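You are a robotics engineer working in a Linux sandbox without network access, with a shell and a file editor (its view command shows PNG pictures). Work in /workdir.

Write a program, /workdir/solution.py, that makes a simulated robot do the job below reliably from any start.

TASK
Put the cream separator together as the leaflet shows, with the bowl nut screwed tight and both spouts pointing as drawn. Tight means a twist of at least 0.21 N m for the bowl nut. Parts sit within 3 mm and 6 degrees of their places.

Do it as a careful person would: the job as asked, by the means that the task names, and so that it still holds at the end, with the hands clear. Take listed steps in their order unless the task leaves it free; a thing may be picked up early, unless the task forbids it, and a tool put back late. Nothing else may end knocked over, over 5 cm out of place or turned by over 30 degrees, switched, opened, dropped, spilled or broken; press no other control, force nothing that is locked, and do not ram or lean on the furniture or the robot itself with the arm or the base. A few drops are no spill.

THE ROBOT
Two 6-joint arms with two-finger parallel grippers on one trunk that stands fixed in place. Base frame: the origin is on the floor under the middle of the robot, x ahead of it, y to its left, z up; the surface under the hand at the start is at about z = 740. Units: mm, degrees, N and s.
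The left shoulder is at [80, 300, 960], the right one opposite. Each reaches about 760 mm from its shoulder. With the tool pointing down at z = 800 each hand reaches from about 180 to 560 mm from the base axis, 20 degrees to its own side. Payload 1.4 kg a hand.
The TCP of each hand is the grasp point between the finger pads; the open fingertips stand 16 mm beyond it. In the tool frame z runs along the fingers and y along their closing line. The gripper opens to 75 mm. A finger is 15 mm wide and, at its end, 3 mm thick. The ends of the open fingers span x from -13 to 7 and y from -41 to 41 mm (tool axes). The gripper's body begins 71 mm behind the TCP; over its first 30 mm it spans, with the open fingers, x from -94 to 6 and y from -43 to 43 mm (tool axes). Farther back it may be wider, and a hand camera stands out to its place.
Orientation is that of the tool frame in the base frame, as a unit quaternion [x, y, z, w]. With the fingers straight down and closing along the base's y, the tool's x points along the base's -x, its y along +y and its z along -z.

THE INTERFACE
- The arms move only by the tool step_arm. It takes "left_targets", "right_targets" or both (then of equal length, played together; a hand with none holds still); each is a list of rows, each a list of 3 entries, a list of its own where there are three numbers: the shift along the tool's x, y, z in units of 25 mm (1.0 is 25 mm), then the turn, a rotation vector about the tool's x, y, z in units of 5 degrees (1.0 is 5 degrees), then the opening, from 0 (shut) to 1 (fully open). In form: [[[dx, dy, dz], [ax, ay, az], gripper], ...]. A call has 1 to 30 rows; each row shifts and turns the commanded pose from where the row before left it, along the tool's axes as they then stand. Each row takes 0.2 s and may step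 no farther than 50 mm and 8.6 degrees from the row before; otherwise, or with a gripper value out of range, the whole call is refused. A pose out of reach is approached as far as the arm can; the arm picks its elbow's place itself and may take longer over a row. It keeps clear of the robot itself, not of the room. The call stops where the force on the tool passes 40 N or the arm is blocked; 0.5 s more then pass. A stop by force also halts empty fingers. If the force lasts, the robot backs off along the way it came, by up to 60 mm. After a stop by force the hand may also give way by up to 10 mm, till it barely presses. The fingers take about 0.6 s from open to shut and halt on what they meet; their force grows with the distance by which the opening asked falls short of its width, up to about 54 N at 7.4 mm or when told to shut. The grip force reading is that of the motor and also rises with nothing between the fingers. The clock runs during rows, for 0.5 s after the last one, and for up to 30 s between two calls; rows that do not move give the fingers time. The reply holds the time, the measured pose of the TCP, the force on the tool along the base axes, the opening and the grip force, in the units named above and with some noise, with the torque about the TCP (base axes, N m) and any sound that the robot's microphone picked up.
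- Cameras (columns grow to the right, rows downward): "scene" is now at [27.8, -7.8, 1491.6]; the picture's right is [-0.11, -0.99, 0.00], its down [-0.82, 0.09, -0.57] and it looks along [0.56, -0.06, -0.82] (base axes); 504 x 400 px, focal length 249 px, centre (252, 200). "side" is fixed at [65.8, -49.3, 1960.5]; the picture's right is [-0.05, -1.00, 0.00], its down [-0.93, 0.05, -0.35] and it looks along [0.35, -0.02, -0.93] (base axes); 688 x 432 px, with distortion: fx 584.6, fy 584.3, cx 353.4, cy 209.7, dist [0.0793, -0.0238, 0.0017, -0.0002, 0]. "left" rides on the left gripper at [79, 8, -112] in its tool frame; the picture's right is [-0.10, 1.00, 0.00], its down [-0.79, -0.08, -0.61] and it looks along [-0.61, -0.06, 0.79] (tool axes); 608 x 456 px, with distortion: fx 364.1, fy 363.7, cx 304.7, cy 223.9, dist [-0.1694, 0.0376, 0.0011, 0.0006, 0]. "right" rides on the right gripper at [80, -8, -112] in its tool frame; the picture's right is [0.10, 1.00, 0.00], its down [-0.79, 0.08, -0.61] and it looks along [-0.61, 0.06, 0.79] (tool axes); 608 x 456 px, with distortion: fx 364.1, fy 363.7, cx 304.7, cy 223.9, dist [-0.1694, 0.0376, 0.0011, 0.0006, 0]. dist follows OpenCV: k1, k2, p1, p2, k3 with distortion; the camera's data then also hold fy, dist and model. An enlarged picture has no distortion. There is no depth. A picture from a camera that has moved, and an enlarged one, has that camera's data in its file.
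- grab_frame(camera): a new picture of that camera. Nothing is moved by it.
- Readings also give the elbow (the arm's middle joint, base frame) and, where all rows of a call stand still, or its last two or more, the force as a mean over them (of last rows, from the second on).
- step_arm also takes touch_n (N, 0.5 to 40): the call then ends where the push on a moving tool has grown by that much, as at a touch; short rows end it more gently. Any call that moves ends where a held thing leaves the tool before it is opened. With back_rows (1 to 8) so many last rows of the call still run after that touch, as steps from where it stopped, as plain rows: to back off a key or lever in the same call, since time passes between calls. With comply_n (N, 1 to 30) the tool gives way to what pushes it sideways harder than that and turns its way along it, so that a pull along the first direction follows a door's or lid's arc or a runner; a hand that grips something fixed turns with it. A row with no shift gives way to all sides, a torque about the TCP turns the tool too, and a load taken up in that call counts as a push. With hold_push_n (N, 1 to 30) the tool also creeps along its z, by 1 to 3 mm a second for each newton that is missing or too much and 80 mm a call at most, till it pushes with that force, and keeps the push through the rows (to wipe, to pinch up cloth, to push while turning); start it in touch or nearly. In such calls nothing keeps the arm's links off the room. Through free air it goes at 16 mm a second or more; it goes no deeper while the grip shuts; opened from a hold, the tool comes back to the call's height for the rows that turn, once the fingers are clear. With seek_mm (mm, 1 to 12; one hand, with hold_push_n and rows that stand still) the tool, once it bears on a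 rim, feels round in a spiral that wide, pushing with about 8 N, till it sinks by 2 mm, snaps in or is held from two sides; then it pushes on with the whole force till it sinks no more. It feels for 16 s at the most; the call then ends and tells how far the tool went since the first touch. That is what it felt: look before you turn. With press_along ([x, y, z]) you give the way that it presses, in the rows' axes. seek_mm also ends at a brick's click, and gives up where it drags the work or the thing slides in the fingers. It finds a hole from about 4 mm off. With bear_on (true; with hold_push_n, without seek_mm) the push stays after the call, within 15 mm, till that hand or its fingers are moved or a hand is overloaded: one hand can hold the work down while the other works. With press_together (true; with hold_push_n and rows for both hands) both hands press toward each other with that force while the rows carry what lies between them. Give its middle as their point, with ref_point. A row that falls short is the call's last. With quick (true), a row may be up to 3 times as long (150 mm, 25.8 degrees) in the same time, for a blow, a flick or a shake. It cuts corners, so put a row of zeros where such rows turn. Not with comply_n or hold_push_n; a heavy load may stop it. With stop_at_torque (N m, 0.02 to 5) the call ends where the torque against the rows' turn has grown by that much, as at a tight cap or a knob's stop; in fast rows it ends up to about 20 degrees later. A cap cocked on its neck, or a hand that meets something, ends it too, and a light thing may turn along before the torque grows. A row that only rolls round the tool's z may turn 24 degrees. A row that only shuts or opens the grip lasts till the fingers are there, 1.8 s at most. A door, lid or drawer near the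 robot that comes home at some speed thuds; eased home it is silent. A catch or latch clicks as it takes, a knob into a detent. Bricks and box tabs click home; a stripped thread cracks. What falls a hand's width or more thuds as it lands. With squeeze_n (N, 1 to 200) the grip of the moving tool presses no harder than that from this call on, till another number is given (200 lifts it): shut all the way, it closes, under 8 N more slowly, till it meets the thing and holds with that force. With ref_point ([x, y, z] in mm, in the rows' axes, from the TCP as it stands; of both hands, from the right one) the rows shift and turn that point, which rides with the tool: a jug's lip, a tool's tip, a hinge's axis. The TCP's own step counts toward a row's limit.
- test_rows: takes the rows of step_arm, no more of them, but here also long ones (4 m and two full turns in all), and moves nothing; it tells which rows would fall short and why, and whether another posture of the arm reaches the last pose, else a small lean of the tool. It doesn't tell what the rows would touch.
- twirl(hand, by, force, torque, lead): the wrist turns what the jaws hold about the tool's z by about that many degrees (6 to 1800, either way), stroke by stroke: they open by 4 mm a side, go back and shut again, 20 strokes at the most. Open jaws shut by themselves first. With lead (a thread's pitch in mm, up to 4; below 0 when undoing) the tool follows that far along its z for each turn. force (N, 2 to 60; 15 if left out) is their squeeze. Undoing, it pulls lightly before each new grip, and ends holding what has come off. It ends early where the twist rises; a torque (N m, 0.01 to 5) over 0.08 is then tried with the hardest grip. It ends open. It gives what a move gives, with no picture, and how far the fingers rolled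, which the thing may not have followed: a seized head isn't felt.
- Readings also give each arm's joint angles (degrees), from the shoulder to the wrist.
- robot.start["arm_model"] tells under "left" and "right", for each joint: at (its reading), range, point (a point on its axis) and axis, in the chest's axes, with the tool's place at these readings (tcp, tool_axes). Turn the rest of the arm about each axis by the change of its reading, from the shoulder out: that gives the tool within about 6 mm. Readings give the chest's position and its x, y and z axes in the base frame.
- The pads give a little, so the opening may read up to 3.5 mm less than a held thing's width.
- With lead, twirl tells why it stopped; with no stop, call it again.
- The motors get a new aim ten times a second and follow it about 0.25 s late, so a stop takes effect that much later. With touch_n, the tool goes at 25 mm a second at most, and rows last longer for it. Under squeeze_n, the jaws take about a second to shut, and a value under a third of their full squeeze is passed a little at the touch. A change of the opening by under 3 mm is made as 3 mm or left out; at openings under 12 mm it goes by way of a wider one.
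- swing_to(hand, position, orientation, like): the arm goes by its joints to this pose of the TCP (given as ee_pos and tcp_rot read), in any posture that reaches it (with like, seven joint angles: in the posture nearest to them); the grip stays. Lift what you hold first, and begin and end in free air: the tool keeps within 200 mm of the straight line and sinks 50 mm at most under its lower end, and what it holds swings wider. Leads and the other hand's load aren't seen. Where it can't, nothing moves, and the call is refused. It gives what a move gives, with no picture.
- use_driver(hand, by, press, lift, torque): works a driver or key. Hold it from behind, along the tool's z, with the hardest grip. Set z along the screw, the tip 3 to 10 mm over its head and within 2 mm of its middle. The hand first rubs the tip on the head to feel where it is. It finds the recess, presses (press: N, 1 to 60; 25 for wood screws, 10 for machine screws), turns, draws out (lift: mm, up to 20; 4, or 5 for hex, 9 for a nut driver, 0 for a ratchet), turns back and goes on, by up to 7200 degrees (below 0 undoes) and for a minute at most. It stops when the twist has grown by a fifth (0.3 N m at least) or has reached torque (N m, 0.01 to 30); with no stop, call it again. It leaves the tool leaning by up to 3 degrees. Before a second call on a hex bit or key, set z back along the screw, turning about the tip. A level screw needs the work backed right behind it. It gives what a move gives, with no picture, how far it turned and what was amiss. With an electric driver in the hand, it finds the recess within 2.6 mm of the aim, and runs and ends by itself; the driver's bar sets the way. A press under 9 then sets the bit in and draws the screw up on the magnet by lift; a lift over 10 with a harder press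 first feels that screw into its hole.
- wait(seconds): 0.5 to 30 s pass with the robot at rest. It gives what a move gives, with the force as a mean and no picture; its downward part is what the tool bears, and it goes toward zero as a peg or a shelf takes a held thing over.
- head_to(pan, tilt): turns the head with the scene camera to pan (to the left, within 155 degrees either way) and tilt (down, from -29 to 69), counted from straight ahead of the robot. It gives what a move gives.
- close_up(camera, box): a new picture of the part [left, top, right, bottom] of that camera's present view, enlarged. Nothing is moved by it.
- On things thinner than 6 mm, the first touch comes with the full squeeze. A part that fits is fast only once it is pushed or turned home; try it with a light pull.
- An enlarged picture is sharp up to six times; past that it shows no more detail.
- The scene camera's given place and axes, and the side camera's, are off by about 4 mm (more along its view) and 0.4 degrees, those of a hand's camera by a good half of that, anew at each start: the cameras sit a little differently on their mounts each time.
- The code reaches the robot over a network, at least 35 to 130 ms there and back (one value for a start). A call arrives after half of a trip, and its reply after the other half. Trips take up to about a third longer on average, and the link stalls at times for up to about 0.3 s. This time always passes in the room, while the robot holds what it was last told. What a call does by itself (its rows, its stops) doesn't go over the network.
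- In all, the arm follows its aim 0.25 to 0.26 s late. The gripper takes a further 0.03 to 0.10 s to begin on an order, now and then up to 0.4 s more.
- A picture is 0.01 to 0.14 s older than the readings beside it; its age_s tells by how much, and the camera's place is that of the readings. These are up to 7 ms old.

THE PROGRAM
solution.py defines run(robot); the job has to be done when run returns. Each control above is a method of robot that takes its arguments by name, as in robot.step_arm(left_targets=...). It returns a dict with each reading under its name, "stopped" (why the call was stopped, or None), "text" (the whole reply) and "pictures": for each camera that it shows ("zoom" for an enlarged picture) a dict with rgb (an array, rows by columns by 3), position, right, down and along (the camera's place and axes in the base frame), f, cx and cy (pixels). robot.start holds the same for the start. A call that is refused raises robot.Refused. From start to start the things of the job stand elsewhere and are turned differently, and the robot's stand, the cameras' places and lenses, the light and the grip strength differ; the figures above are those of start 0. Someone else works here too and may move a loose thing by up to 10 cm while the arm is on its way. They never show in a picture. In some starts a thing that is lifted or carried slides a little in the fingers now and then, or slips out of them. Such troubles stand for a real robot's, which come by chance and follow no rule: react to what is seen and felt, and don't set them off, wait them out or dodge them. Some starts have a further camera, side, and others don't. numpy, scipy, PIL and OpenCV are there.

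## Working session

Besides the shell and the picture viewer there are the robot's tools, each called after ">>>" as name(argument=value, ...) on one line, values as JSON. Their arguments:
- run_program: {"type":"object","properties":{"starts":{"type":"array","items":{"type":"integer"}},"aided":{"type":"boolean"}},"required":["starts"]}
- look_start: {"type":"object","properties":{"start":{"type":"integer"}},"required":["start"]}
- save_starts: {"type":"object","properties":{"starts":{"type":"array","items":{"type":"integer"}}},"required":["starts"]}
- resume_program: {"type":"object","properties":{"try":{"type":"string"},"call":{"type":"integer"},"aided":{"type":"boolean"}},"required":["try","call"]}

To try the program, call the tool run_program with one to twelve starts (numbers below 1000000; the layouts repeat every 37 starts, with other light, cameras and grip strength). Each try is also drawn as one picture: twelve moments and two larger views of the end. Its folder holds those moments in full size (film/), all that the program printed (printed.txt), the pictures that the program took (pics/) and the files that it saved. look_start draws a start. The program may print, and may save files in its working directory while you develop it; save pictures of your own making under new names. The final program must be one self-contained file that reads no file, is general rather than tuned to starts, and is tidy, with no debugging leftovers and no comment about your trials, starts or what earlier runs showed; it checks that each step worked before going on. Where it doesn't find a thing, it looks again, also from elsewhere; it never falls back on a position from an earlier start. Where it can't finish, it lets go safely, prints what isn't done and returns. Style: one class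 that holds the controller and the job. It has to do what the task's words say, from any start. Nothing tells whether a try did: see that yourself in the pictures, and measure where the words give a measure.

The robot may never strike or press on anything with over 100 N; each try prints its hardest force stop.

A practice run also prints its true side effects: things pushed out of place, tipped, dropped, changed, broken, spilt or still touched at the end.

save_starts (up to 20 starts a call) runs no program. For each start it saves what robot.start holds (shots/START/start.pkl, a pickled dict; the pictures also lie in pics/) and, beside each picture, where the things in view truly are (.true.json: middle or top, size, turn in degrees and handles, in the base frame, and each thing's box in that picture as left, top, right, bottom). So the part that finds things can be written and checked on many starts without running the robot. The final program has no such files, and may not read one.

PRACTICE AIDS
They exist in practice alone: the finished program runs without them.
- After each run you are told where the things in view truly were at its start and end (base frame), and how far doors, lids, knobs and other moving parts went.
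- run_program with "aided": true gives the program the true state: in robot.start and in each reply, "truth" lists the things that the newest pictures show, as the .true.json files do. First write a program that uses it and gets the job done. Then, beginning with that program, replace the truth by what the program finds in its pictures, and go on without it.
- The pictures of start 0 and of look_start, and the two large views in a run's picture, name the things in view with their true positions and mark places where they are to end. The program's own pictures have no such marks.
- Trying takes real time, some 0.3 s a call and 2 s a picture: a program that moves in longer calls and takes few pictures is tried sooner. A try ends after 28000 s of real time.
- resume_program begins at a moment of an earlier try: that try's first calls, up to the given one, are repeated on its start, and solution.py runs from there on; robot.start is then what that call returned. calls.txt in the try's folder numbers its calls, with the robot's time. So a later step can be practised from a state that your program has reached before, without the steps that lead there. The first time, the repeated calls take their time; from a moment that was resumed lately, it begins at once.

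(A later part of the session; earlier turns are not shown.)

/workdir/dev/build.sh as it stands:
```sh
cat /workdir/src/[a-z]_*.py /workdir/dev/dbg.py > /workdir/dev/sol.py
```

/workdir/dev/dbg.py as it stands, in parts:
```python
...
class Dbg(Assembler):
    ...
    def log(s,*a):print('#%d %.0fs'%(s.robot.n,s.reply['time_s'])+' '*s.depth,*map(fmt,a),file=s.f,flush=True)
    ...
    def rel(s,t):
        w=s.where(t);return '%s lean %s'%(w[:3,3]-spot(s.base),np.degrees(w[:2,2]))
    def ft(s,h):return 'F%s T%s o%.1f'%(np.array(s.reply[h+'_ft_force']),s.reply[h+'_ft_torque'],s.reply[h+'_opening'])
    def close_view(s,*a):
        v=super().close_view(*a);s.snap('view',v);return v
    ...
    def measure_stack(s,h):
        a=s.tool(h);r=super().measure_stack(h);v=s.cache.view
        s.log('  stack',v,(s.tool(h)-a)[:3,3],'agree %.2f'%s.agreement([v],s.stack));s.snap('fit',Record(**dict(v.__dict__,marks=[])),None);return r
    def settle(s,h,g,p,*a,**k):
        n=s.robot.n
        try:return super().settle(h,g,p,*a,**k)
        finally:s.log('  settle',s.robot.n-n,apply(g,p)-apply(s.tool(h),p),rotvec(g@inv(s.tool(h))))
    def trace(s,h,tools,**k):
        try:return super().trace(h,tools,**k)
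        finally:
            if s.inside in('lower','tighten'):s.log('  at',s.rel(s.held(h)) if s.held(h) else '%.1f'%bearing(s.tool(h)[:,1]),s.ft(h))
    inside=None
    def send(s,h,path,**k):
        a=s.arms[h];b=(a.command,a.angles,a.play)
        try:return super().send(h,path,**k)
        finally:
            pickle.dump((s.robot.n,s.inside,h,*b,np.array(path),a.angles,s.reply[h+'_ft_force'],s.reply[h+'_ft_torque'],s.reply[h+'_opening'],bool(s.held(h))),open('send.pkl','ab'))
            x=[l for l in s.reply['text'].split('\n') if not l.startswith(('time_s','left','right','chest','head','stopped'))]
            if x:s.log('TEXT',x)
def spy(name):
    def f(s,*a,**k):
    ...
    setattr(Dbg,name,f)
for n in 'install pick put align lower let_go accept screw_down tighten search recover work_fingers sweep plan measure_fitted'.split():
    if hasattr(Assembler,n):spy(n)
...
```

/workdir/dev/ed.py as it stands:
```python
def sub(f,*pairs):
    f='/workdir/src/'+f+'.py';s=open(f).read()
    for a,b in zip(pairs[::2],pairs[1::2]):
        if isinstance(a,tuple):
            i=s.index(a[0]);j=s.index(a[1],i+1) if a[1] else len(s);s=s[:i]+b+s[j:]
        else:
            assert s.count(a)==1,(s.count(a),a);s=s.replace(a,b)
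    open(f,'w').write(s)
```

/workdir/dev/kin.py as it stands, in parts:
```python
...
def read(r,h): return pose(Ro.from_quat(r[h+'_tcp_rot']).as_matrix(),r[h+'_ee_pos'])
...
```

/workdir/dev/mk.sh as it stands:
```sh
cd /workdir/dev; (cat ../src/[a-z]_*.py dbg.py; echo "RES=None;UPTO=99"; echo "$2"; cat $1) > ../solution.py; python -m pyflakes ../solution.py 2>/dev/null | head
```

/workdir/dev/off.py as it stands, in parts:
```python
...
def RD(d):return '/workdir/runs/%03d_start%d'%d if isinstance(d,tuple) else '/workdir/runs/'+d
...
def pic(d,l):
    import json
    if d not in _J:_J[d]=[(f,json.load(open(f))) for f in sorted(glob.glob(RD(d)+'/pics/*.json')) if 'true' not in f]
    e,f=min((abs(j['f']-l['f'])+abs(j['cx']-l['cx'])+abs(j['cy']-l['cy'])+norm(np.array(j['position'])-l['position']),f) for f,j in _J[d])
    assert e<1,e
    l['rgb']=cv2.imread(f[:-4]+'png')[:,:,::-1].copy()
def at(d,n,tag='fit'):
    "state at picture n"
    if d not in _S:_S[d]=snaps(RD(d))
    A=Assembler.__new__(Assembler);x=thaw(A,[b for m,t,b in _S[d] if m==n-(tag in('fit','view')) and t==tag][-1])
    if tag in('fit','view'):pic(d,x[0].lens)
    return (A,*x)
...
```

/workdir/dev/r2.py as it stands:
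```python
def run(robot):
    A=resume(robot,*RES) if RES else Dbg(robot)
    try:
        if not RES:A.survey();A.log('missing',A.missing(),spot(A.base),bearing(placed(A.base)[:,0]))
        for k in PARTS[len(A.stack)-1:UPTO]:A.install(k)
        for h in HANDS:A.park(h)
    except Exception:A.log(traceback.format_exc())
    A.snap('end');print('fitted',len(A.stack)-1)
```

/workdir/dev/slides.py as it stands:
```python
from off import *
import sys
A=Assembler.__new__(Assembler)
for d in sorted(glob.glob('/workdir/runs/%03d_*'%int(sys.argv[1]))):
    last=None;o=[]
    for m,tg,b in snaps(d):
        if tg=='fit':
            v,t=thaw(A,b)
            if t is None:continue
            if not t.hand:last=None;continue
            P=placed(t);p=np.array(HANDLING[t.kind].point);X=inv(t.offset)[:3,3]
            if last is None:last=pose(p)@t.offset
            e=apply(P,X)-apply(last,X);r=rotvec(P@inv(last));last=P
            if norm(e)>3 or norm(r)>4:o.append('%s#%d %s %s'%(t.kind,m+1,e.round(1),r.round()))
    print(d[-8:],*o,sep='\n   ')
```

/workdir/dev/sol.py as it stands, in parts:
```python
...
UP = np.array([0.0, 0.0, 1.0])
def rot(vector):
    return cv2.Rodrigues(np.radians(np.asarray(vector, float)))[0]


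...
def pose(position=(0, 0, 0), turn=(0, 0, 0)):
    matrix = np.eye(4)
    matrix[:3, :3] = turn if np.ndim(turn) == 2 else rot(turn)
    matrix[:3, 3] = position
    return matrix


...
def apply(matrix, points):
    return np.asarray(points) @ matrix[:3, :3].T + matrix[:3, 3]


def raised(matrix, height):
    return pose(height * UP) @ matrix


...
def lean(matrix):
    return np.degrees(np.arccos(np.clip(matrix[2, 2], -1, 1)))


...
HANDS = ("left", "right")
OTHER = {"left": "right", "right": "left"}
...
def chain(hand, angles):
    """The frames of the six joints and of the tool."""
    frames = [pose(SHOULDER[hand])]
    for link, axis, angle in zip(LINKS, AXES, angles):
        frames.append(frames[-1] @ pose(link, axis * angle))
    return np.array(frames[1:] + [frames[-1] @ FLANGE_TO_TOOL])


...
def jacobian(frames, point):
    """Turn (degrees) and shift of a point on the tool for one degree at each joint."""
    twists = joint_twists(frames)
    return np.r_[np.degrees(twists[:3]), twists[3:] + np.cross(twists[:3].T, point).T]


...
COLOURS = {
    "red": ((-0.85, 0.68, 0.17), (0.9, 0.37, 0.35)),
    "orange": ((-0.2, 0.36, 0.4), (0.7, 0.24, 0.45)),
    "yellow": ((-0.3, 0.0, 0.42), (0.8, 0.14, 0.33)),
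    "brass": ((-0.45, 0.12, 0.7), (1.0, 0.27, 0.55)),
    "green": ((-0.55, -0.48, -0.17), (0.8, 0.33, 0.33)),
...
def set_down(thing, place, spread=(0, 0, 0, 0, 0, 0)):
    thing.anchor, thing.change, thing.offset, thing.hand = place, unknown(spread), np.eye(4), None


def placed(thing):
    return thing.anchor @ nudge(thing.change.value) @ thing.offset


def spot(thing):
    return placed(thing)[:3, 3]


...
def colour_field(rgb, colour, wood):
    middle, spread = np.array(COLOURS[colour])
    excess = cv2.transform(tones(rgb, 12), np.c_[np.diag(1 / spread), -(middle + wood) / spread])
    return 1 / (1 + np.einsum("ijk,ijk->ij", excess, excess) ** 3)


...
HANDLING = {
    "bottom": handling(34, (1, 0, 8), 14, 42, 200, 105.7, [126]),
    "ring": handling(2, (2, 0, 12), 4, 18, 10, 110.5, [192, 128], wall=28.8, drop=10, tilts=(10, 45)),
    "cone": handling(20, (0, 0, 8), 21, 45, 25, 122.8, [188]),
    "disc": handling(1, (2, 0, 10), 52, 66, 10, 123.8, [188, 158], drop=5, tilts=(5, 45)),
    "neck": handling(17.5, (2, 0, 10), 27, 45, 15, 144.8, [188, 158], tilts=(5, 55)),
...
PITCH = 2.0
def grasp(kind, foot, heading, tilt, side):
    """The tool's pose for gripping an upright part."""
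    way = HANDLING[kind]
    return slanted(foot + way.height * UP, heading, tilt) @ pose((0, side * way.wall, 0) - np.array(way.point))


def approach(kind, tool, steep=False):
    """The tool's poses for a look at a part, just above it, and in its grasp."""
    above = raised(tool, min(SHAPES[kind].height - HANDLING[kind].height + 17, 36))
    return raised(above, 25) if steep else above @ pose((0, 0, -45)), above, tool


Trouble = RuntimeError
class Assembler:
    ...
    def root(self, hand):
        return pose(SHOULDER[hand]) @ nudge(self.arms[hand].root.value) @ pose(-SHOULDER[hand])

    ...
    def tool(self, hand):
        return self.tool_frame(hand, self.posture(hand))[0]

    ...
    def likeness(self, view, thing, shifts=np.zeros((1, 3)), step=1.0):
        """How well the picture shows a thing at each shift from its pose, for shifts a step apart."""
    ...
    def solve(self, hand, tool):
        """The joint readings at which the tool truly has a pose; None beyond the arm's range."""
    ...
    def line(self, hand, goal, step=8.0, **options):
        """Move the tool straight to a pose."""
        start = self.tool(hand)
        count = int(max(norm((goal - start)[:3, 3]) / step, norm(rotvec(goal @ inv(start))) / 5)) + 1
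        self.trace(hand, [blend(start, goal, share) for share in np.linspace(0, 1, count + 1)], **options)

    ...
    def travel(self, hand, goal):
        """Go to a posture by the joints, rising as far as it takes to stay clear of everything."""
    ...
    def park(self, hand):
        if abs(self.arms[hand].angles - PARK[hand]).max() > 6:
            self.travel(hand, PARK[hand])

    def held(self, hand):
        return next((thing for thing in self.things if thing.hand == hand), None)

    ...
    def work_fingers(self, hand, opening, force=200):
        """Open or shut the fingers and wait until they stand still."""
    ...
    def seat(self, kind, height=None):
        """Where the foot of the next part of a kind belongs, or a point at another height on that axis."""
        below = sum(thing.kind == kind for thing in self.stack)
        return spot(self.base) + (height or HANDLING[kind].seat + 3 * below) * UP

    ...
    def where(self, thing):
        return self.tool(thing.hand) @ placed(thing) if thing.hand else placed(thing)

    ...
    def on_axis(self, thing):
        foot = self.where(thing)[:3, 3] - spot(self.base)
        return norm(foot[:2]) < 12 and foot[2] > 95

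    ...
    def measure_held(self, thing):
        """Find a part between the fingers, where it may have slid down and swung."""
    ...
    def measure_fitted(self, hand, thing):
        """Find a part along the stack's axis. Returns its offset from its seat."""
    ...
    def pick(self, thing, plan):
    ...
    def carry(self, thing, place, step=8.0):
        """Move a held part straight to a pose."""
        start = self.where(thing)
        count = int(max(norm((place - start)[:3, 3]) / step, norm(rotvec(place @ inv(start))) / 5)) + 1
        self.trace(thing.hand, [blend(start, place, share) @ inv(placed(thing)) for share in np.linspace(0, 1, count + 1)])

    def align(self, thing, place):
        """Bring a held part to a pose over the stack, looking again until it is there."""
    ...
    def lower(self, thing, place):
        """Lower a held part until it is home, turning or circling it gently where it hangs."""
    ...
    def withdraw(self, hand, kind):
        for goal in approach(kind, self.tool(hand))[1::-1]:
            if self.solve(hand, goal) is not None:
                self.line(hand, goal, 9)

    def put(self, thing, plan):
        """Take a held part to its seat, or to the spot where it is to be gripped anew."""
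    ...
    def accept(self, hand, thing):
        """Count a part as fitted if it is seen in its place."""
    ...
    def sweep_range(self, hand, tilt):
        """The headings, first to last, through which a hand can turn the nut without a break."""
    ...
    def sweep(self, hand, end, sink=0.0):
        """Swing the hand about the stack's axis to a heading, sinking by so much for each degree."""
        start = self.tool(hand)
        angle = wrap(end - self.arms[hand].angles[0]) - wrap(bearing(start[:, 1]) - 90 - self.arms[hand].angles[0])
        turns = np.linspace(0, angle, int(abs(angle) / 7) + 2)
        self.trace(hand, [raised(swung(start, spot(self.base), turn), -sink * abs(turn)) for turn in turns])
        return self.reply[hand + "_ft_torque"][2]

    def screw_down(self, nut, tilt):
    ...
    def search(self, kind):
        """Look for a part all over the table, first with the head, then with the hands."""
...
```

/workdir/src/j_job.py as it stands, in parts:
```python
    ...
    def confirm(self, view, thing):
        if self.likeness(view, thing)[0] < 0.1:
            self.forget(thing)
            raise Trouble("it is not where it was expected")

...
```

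```bash
cd /workdir/runs; grep -l 'left the tool' */log.txt; for d in 019_start10 019_start4 019_start2; do echo == $d; grep -m2 -B9 -A2 '!!' $d/log.txt | cut -c1-150; done; cd ../dev; python slides.py 19 | cut -c1-100
```

```text
010_start0/log.txt
011_start0/log.txt
019_start0/log.txt
019_start10/log.txt
019_start12/log.txt
019_start2/log.txt
019_start4/log.txt
019_start6/log.txt
019_start8/log.txt
020_start0/log.txt
== 019_start10
#91 180s install ring
#91 180s  plan ring -> l t45 s-1 h-40 turn20 c7.3
#91 180s  pick ring l t45 s-1 h-40 turn20 c7.3
#93 185s     like ring pic94 0.57 agree 0.90 [ 0.   0.  -0.   0.5  0.1 -0. ]
#95 187s     settle 1 [-0.3  1.1  0.5] [-0.1  0.1  0.3]
#102 194s     settle 6 [-0.6  0.3 -1. ] [0.1 0.1 0. ]
#104 196s   work_fingers left 0 10 -> 4.40
#106 198s     like ring pic107 0.42 agree 0.66 [-0.8  0.3  1.2 -0.  -0.3  1.2]
#106 198s  put ring l t45 s-1 h-40 turn20 c7.3
#107 200s   !! put RuntimeError('stopped in row 7 (left hand): the held thing left the tool; the commanded pose is now the measured one')
#107 200s  recover ring
#108 202s   work_fingers left 18 -> 18.10
#109 203s  search ring
#120 211s  plan ring -> l t45 s1 h-50 turn-10 c7.1
#120 211s  pick ring l t45 s1 h-50 turn-10 c7.1
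#123 223s     like ring pic124 0.21 agree 0.23 [ 0.   0.  -0.   0.8  0.1 -0. ]
#125 225s     settle 1 [0.5 0.8 0.4] [ 0.  -0.   0.2]
#132 232s     settle 6 [-1.7  0.8 -2.1] [ 0.3  0.3 -0. ]
#132 232s   !! pick RuntimeError('the hand is held back')
#132 232s  recover ring
#133 233s   work_fingers left 18 -> 18.10
== 019_start4
#90 177s       stack pic91 [0.3 0.7 0.3] agree 0.55
#91 177s       like bottom pic92 0.56 agree 0.85 [-0.1 -0.1  0.   0.4 -0.1  0.3]
#91 177s    measure_fitted right bottom -> [ 0.4 -0.1  1.3]
#91 177s install ring
#91 177s  plan ring -> r t25 s1 h-85 turn105 c8.9 cr
#91 177s  pick ring r t25 s1 h-85 turn105 c8.9 cr
#93 189s     like ring pic94 0.79 agree 0.86 [ 0.   0.  -0.   0.9 -0.2 -0.1]
#95 191s     settle 1 [-1.1  0.4 -0.2] [-0.   0.3  0.3]
#100 196s     settle 4 [ 2.2  0.6 -4.6] [ 0.1 -0.7 -0.6]
#100 196s   !! pick RuntimeError('the hand is held back')
#100 196s  recover ring
#101 196s   work_fingers right 18 -> 18.30
--
#135 240s install cone
#135 240s  plan cone -> r t20 s0 h-20 turn50 c0.3
#135 240s  pick cone r t20 s0 h-20 turn50 c0.3
#137 244s     like cone pic138 0.59 agree 0.73 [ 0.   0.  -0.   0.8  0.6  0. ]
#142 249s     settle 4 [ 0.9 -0.1  0.4] [ 0.1 -0.1  0.2]
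#144 252s     settle 1 [ 0.3  0.1 -0.2] [ 0.1 -0.1  0.2]
#146 254s   work_fingers right 0 25 -> 20.10
#148 256s     like cone pic149 0.55 agree 0.68 [-0.   0.3  0.  -0.7  0.  -0.4]
#148 256s  put cone r t20 s0 h-20 turn50 c0.3
#149 259s   !! put RuntimeError('stopped in row 8 (right hand): the held thing left the tool; the commanded pose is now the measured one')
#149 259s  recover cone
#150 260s   work_fingers right 45 -> 44.70
== 019_start2
#90 175s       like bottom pic91 0.44 agree 0.62 [-0.1 -0.1  0.  -2.4  3.  -0. ]
#90 175s    measure_fitted right bottom -> [-2.4  3.   7. ]
#90 175s  plan bottom -> l t25 s0 h-30 turn30 c0.5
#90 175s  pick bottom l t25 s0 h-30 turn30 c0.5
#93 188s      stack pic94 [2.  0.1 1.3] agree 0.54
#94 188s      like bottom pic95 0.50 agree 0.83 [-0.  -0.2 -0.  -0.5  0.3  1.3]
#94 188s   measure_fitted left bottom -> [-0.5  0.3  1.3]
#97 191s     settle 2 [0.7 0.1 1.4] [ 0.  -0.1  0.2]
#100 195s     settle 2 [ 1.4 -1.1  8.2] [-0.6 -0.8 -0.2]
#100 195s   !! pick RuntimeError('the hand is held back')
#100 195s  recover bottom
#101 196s   work_fingers left 42 -> 42.00
--
#135 232s       stack pic136 [ 0.4 -0.1  0.6] agree 0.54
#136 232s       like bottom pic137 0.51 agree 0.84 [-0.3 -0.5 -0.  -0.8  0.2 -0.7]
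#136 232s    measure_fitted left bottom -> [-0.8  0.2  1.3]
#136 232s install ring
#136 232s  plan ring -> l t45 s-1 h-50 turn40 c6.9
#136 232s  pick ring l t45 s-1 h-50 turn40 c6.9
#138 237s     like ring pic139 0.53 agree 0.70 [ 0.   0.   0.   2.3 -2.3 -0.4]
#140 240s     settle 1 [-0.2 -0.6  1.1] [-0.  -0.1  0.2]
#145 244s     settle 4 [-2.5  2.9 -2.5] [ 0.8  0.7 -0.1]
#145 244s   !! pick RuntimeError('the hand is held back')
#145 244s  recover ring
#146 245s   work_fingers left 18 -> 18.00
9_start0
   cone#135 [ 1.5  0.1 -3.7] [ 0. -0. -0.]
   hood#431 [ 0.9  0.1 -2.9] [ 0. -0.  0.]
   nut#622 [-0.7  0.1 11.2] [ 2. -9. -1.]
9_start1
   ring#139 [-2.9 -0.2  0.8] [-1.  0.  0.]
   disc#221 [-0.6 -0.2 -0.1] [ 2. 22. -2.]
   disc#333 [-2.8 -0.2  2.2] [ 1. -0. -0.]
   disc#377 [-4.2 -0.2  4.9] [-0. 10.  1.]
   disc#443 [ 7.2 -0.1 15.5] [ 0.  0. -0.]
   disc#450 [-10.2   0.4 -12.3] [ 2. 27. -2.]
   float#1002 [-2.3 -0.   2. ] [-0.  0.  0.]
   tank#1042 [-4.7 -0.2  5.8] [ 0. -0. -0.]
_start10
   bottom#74 [ 8.3  0.  10.8] [ 0.  0. -0.]
   ring#150 [-1.  -0.4  2.7] [ 0. -4. -0.]
   ring#152 [-3.2 -0.1  4.6] [ 1. -6. -0.]
   ring#164 [  2.5   0.1 -11.6] [ 0. -6. -0.]
_start12
   disc#180 [-4.4 -0.1  3. ] [-0.  0.  0.]
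   disc#285 [-3.3 -0.1  4.4] [ 0.  0. -0.]
   disc#300 [-0.1  0.  -0.6] [  1. -11.  -1.]
9_start2
   disc#229 [-1.3  0.1  2.1] [-0.  5.  0.]
   disc#369 [-2.5  0.2  2.4] [ 1.  8. -0.]
   disc#446 [-3.9 -0.2  5.4] [-1. 11.  1.]
   hood#510 [-6.5  0.3  8.1] [ 0.  1. -0.]
   nut#547 [-2.9  0.1  2.7] [ 0.  0. -0.]
   nut#723 [1.2 0.2 1.5] [ 1. -5. -0.]
   nut#725 [-0.  -0.   1.1] [ 1. -4. -0.]
   nut#739 [ 1.3 -0.   3.9] [-0. -1.  0.]
9_start4
9_start6
   disc#193 [-2.8 -0.   1.8] [ 0.  0. -0.]
   disc#226 [-3.9 -0.3  4.9] [ 0. -0. -0.]
   disc#261 [-2.9  0.1  3.6] [-0. -0.  0.]
   disc#294 [-2.3  0.   2.9] [ 1.  6. -0.]
   disc#376 [-1.8  0.1  4.2] [ 0.  0. -0.]
   neck#448 [-1.7  0.   2.9] [ 0.  0. -0.]
   neck#478 [-0.1 -0.   0.3] [-0.  8.  0.]
   nut#763 [2.4 0.  4.5] [ 0. -7. -0.]
9_start8
   nut#706 [0.2 0.1 0.7] [ 0. -5. -0.]
   nut#799 [ 2.2 -0.1 -2.2] [-0. -9.  0.]
```

```bash
cd /workdir/dev; cat > t.py <<'E'
from ed import sub
sub('c_pics','''def colour_field(rgb, colour, wood):
    middle, spread = np.array(COLOURS[colour])
''','''def colour_field(rgb, colour, wood, near):
    """How well each pixel fits a colour. Near by, exposure and shading vary more."""
    middle, spread = np.array(COLOURS[colour])
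    spread *= (2, 1.25, 1.25) if near else 1
''')
sub('e_see','wood=self.wood.get(camera), marks=[])','wood=self.wood.get(camera), near=near, marks=[])',
'def view_of(self, camera, lens):','def view_of(self, camera, lens, near=False):',
'return self.view_of(camera, reply["pictures"]["zoom"])','return self.view_of(camera, reply["pictures"]["zoom"], camera in HANDS)',
'thing.form.colour, view.wood)','thing.form.colour, view.wood, view.near)')
sub('a_geo','BACKLASH =','STIFFNESS = np.radians([80, 80, 80, 10, 10, 10])\nBACKLASH =')
sub('j_job',
'''    def pick(self, thing, plan):
        hand''','''    def started(self, thing):
        """Whether the nut is on its thread or the plug in its socket, where they are not to be pulled."""
        place = self.where(thing)
        return thing.kind in ("nut", "plug") and lean(place) < 8 and place[2, 3] < self.seat(thing.kind)[2] + STARTED[thing.kind] and self.on_axis(thing)

    def grip(self, thing, plan):
        hand''',
'''        self.line(hand, raised(self.tool(hand), 28), 5)
        self.measure_held(thing)
''','''        if not self.started(thing):
            self.line(hand, raised(self.tool(hand), 28), 5)
            self.measure_held(thing)
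''',
'''                way = [pose(rot(60 * k * UP)[0] * radius * (k < 7) - 3 * UP) @ start for k in range(0 if turn else 7, 8)]''',
'''                middle = (place - start)[:3, 3] * (0.6, 0.6, 0) - 3 * UP
                way = [pose(middle + rot(60 * k * UP)[0] * radius * (k < 7)) @ start for k in range(0 if turn else 7, 8)]''',
'''    def let_go(self, thing):''','''    def press_home(self, thing, force):
        """Push a held part straight down, commanding each soft joint as far ahead as its share of the load takes."""
        hand, arm = thing.hand, self.arms[thing.hand]
        self.work_fingers(hand, 0)
        frames = self.root(hand) @ chain(hand, arm.angles + arm.zero.value)
        slope = jacobian(frames, apply(frames[-1], spot(thing)))
        home = arm.command + np.linalg.solve(slope, (0, 0, 0, 0, 0, -3))
        ahead = -force * np.degrees(slope[5]) / 1000 / STIFFNESS
        for share in (0.3, 0.55, 0.8, 1, 0.5, 0):
            self.send(hand, np.linspace(arm.command, home + share * ahead, 6)[1:])

    def let_go(self, thing):''',
('''        if not plan.fitting:
            self.settle(hand, stops[0]''','    def accept'),'''        if not plan.fitting:
            self.settle(hand, stops[0] @ inv(placed(thing)), spot(thing))
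            self.lower(thing, plan.place)
            return
        self.align(thing, stops[0])
        for attempt in range(3):
            if attempt or len(stops) > 1:
                self.carry(thing, stops[-1], 6)
                self.align(thing, stops[-1])
            if self.lower(thing, raised(plan.place, PLUG_TRAVEL * (thing.kind == "plug"))):
                break

    def finish(self, thing, plan):
        """Leave a part where it was lowered, and check it there."""
        hand = thing.hand
        if plan.fitting and thing.kind == "nut":
            self.sweep(hand, self.sweep_range(hand, plan.tilt)[-2], PITCH / 360)
        if plan.fitting and thing.kind == "plug":
            self.press_home(thing, min(22 + 4 * len(self.tried), 34))
        self.let_go(thing)
        if not plan.fitting:
            set_down(thing, plan.place)
        elif thing.kind == "nut":
            self.measure_fitted(hand, thing)
        else:
            self.accept(hand, thing)

''',
'abs(offset[2]) < 3 and','abs(offset[2]) < (2 if thing.kind == "plug" else 3) and',
('    def screw_down','    # -------------------------------------------------------------- the job'),'''    def screw_down(self, nut):
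        """Run the nut down its thread stroke by stroke, and tighten it."""
        way = HANDLING["nut"]
        hand, tilt = max(product(HANDS, range(10, 46, 5)), key=lambda pair: len(self.sweep_range(*pair)) - pair[1] / 6)
        headings, twist = self.sweep_range(hand, tilt)[1:-1], 0
        poses = approach("nut", grasp("nut", spot(nut), np.mean(headings), tilt, 0))
        self.park(OTHER[hand])
        self.arms[hand].opening = way.opening
        self.travel(hand, self.solve(hand, poses[0]))
        self.measure_stack(hand)
        for goal in poses[1:]:
            self.line(hand, goal)
        for _ in range(40):
            self.sweep(hand, headings[0])
            depth = -self.measure_fitted(hand, nut)[2]
            self.settle(hand, grasp("nut", self.seat("nut") - depth * UP, headings[0], tilt, 0), way.point, 1.1, 5)
            if depth < NUT_TRAVEL - 1.6 and twist < 0.16:
                self.work_fingers(hand, 0, way.force)
                twist, tight = self.sweep(hand, headings[-1], PITCH / 360), False
            else:
                twist, tight = 0, self.tighten(hand, headings)
            self.work_fingers(hand, way.opening)
            if tight:
                self.sweep(hand, np.mean(headings))
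                self.withdraw(hand, "nut")
                if depth < NUT_TRAVEL - 3:
                    raise Trouble("it binds above its seat")
                self.stack.append(nut)
                return
        raise Trouble("it does not come tight")

    def tighten(self, hand, headings):
        """Turn the nut in small steps with the firmest grip. Returns whether it came to resist enough."""
        arm = self.arms[hand]
        self.work_fingers(hand, 0)
        unloaded, twists = arm.command - arm.angles, [0]
        for heading in headings[1:]:
            twists.append(self.sweep(hand, heading, PITCH / 360))
            if min(twists[-2:]) >= TIGHT:
                break
        self.send(hand, [arm.angles + unloaded])
        return min(twists[-2:]) >= TIGHT

''',
'''                    plan = self.plan(thing)
                    self.pick(thing, plan)
                self.put(thing, plan)
''','''                    if kind == "nut" and self.started(thing):
                        self.screw_down(thing)
                        return
                    plan = self.plan(thing)
                    self.grip(thing, plan)
                if not self.started(thing):
                    self.put(thing, plan)
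                self.finish(thing, plan)
''')
sub('d_parts','PITCH = 2.0\n','PITCH = 2.0\nNUT_TRAVEL = 11.3\nPLUG_TRAVEL = 4.0\nSTARTED = {"nut": 2.5, "plug": 8}\nTIGHT = 0.38\n')
E
python t.py; sed -i "s/'install pick put align/'install grip press_home put align/; s/if s.inside in('lower','tighten')/if s.inside in('lower',)/" dbg.py
python - <<'E'
s=open('/workdir/dev/dbg.py').read()
s=s.replace("            if x:s.log('TEXT',x)","            if x:s.log('TEXT',x)\n            if s.inside=='press_home':s.log('  push',s.rel(s.held(h)) if s.held(h) else '',s.ft(h))")
s=s.replace("    def settle(s,h,g","    def accept0(s,h,t):pass\n    def settle(s,h,g") if 0 else s
open('/workdir/dev/dbg.py','w').write(s)
s=open('/workdir/dev/off.py').read()
s=s.replace("    if tag in('fit','view'):pic(d,x[0].lens)","    if tag in('fit','view'):pic(d,x[0].lens);x[0].near=x[0].camera in HANDS")
open('/workdir/dev/off.py','w').write(s)
s=open('/workdir/dev/r2.py').read()
s=s.replace("        for h in HANDS:A.park(h)\n","        for h in HANDS:A.park(h)\n        A.close_view('scene',A.seat('plug')+30*UP,40)\n")
open('/workdir/dev/r2.py','w').write(s)
E
cat > t.py <<'E'
from off import *
import re,collections
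R=collections.defaultdict(list)
for d in((20,3),(20,12),(19,1)):
    for l in open(RD(d)+'/log.txt'):
        m=re.search(r'like (\w+) pic(\d+) (\S+) agree (\S+)',l)
        if m:
            A,v,t=at(d,int(m[2]));R[m[1]].append('%.2f/%s/%s'%(A.likeness(v,t)[0],m[3],m[4]))
for k in R:print(k,sorted(R[k])[:7])
E
time python t.py
```

```text
milk ['0.60/0.52/0.75', '0.60/0.55/0.74', '0.62/0.56/0.75', '0.62/0.57/0.70', '0.63/0.56/0.76', '0.63/0.57/0.82', '0.64/0.60/0.78']
cream ['0.05/0.04/0.12', '0.34/0.00/0.54', '0.35/0.00/0.54', '0.38/0.23/0.37', '0.39/0.00/0.54', '0.40/0.00/0.57', '0.42/0.40/0.51']
chamber ['0.43/0.38/0.70', '0.50/0.46/0.71', '0.50/0.48/0.65', '0.52/0.45/0.66', '0.52/0.49/0.68', '0.54/0.49/0.79', '0.55/0.53/0.82']
float ['0.51/0.45/0.90', '0.55/0.44/0.93', '0.56/0.44/0.93', '0.58/0.52/0.88', '0.61/0.49/0.91', '0.61/0.51/0.88', '0.61/0.55/0.92']
bottom ['-0.01/0.00/0.01', '0.50/0.47/0.85', '0.52/0.51/0.85', '0.56/0.52/0.83', '0.61/0.59/0.88']
ring ['0.67/0.54/0.91', '0.74/0.56/0.94', '0.81/0.62/0.91', '0.82/0.68/0.84', '0.85/0.75/0.90', '0.92/0.80/0.92', '0.93/0.83/0.92']
cone ['0.54/0.49/0.80', '0.59/0.56/0.78', '0.61/0.58/0.77', '0.64/0.62/0.75']
disc ['0.34/0.33/0.72', '0.46/0.45/0.70', '0.52/0.51/0.85', '0.55/0.50/0.86', '0.57/0.48/0.88', '0.61/0.51/0.93', '0.62/0.54/0.88']
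neck ['0.68/0.59/0.91', '0.73/0.62/0.93', '0.73/0.62/0.95', '0.77/0.68/0.92', '0.83/0.73/0.95']
hood ['0.37/0.36/0.55', '0.49/0.44/0.90', '0.54/0.50/0.90', '0.57/0.54/0.87', '0.58/0.52/0.93', '0.58/0.54/0.90', '0.59/0.56/0.87']
nut ['0.43/0.37/0.88', '0.43/0.37/0.91', '0.43/0.37/0.91', '0.44/0.35/0.86', '0.44/0.36/0.91', '0.44/0.37/0.92', '0.45/0.36/0.92']
tank ['0.50/0.43/0.69', '0.50/0.44/0.73', '0.52/0.47/0.66', '0.53/0.47/0.72', '0.53/0.47/0.76', '0.55/0.50/0.73']
plug ['0.16/0.00/0.31', '0.40/0.25/0.56', '0.40/0.29/0.60', '0.42/0.29/0.60', '0.46/0.31/0.71', '0.47/0.33/0.69', '0.49/0.33/0.62']
real	0m4.178s
user	0m3.955s
sys	0m0.383s
```

```bash
cd /workdir/dev; sed -i 's/if self.likeness(view, thing)\[0\] < 0.1:/if self.likeness(view, thing)[0] < 0.2:/' ../src/j_job.py; sh mk.sh r2.py
```

```text
(no output)
```

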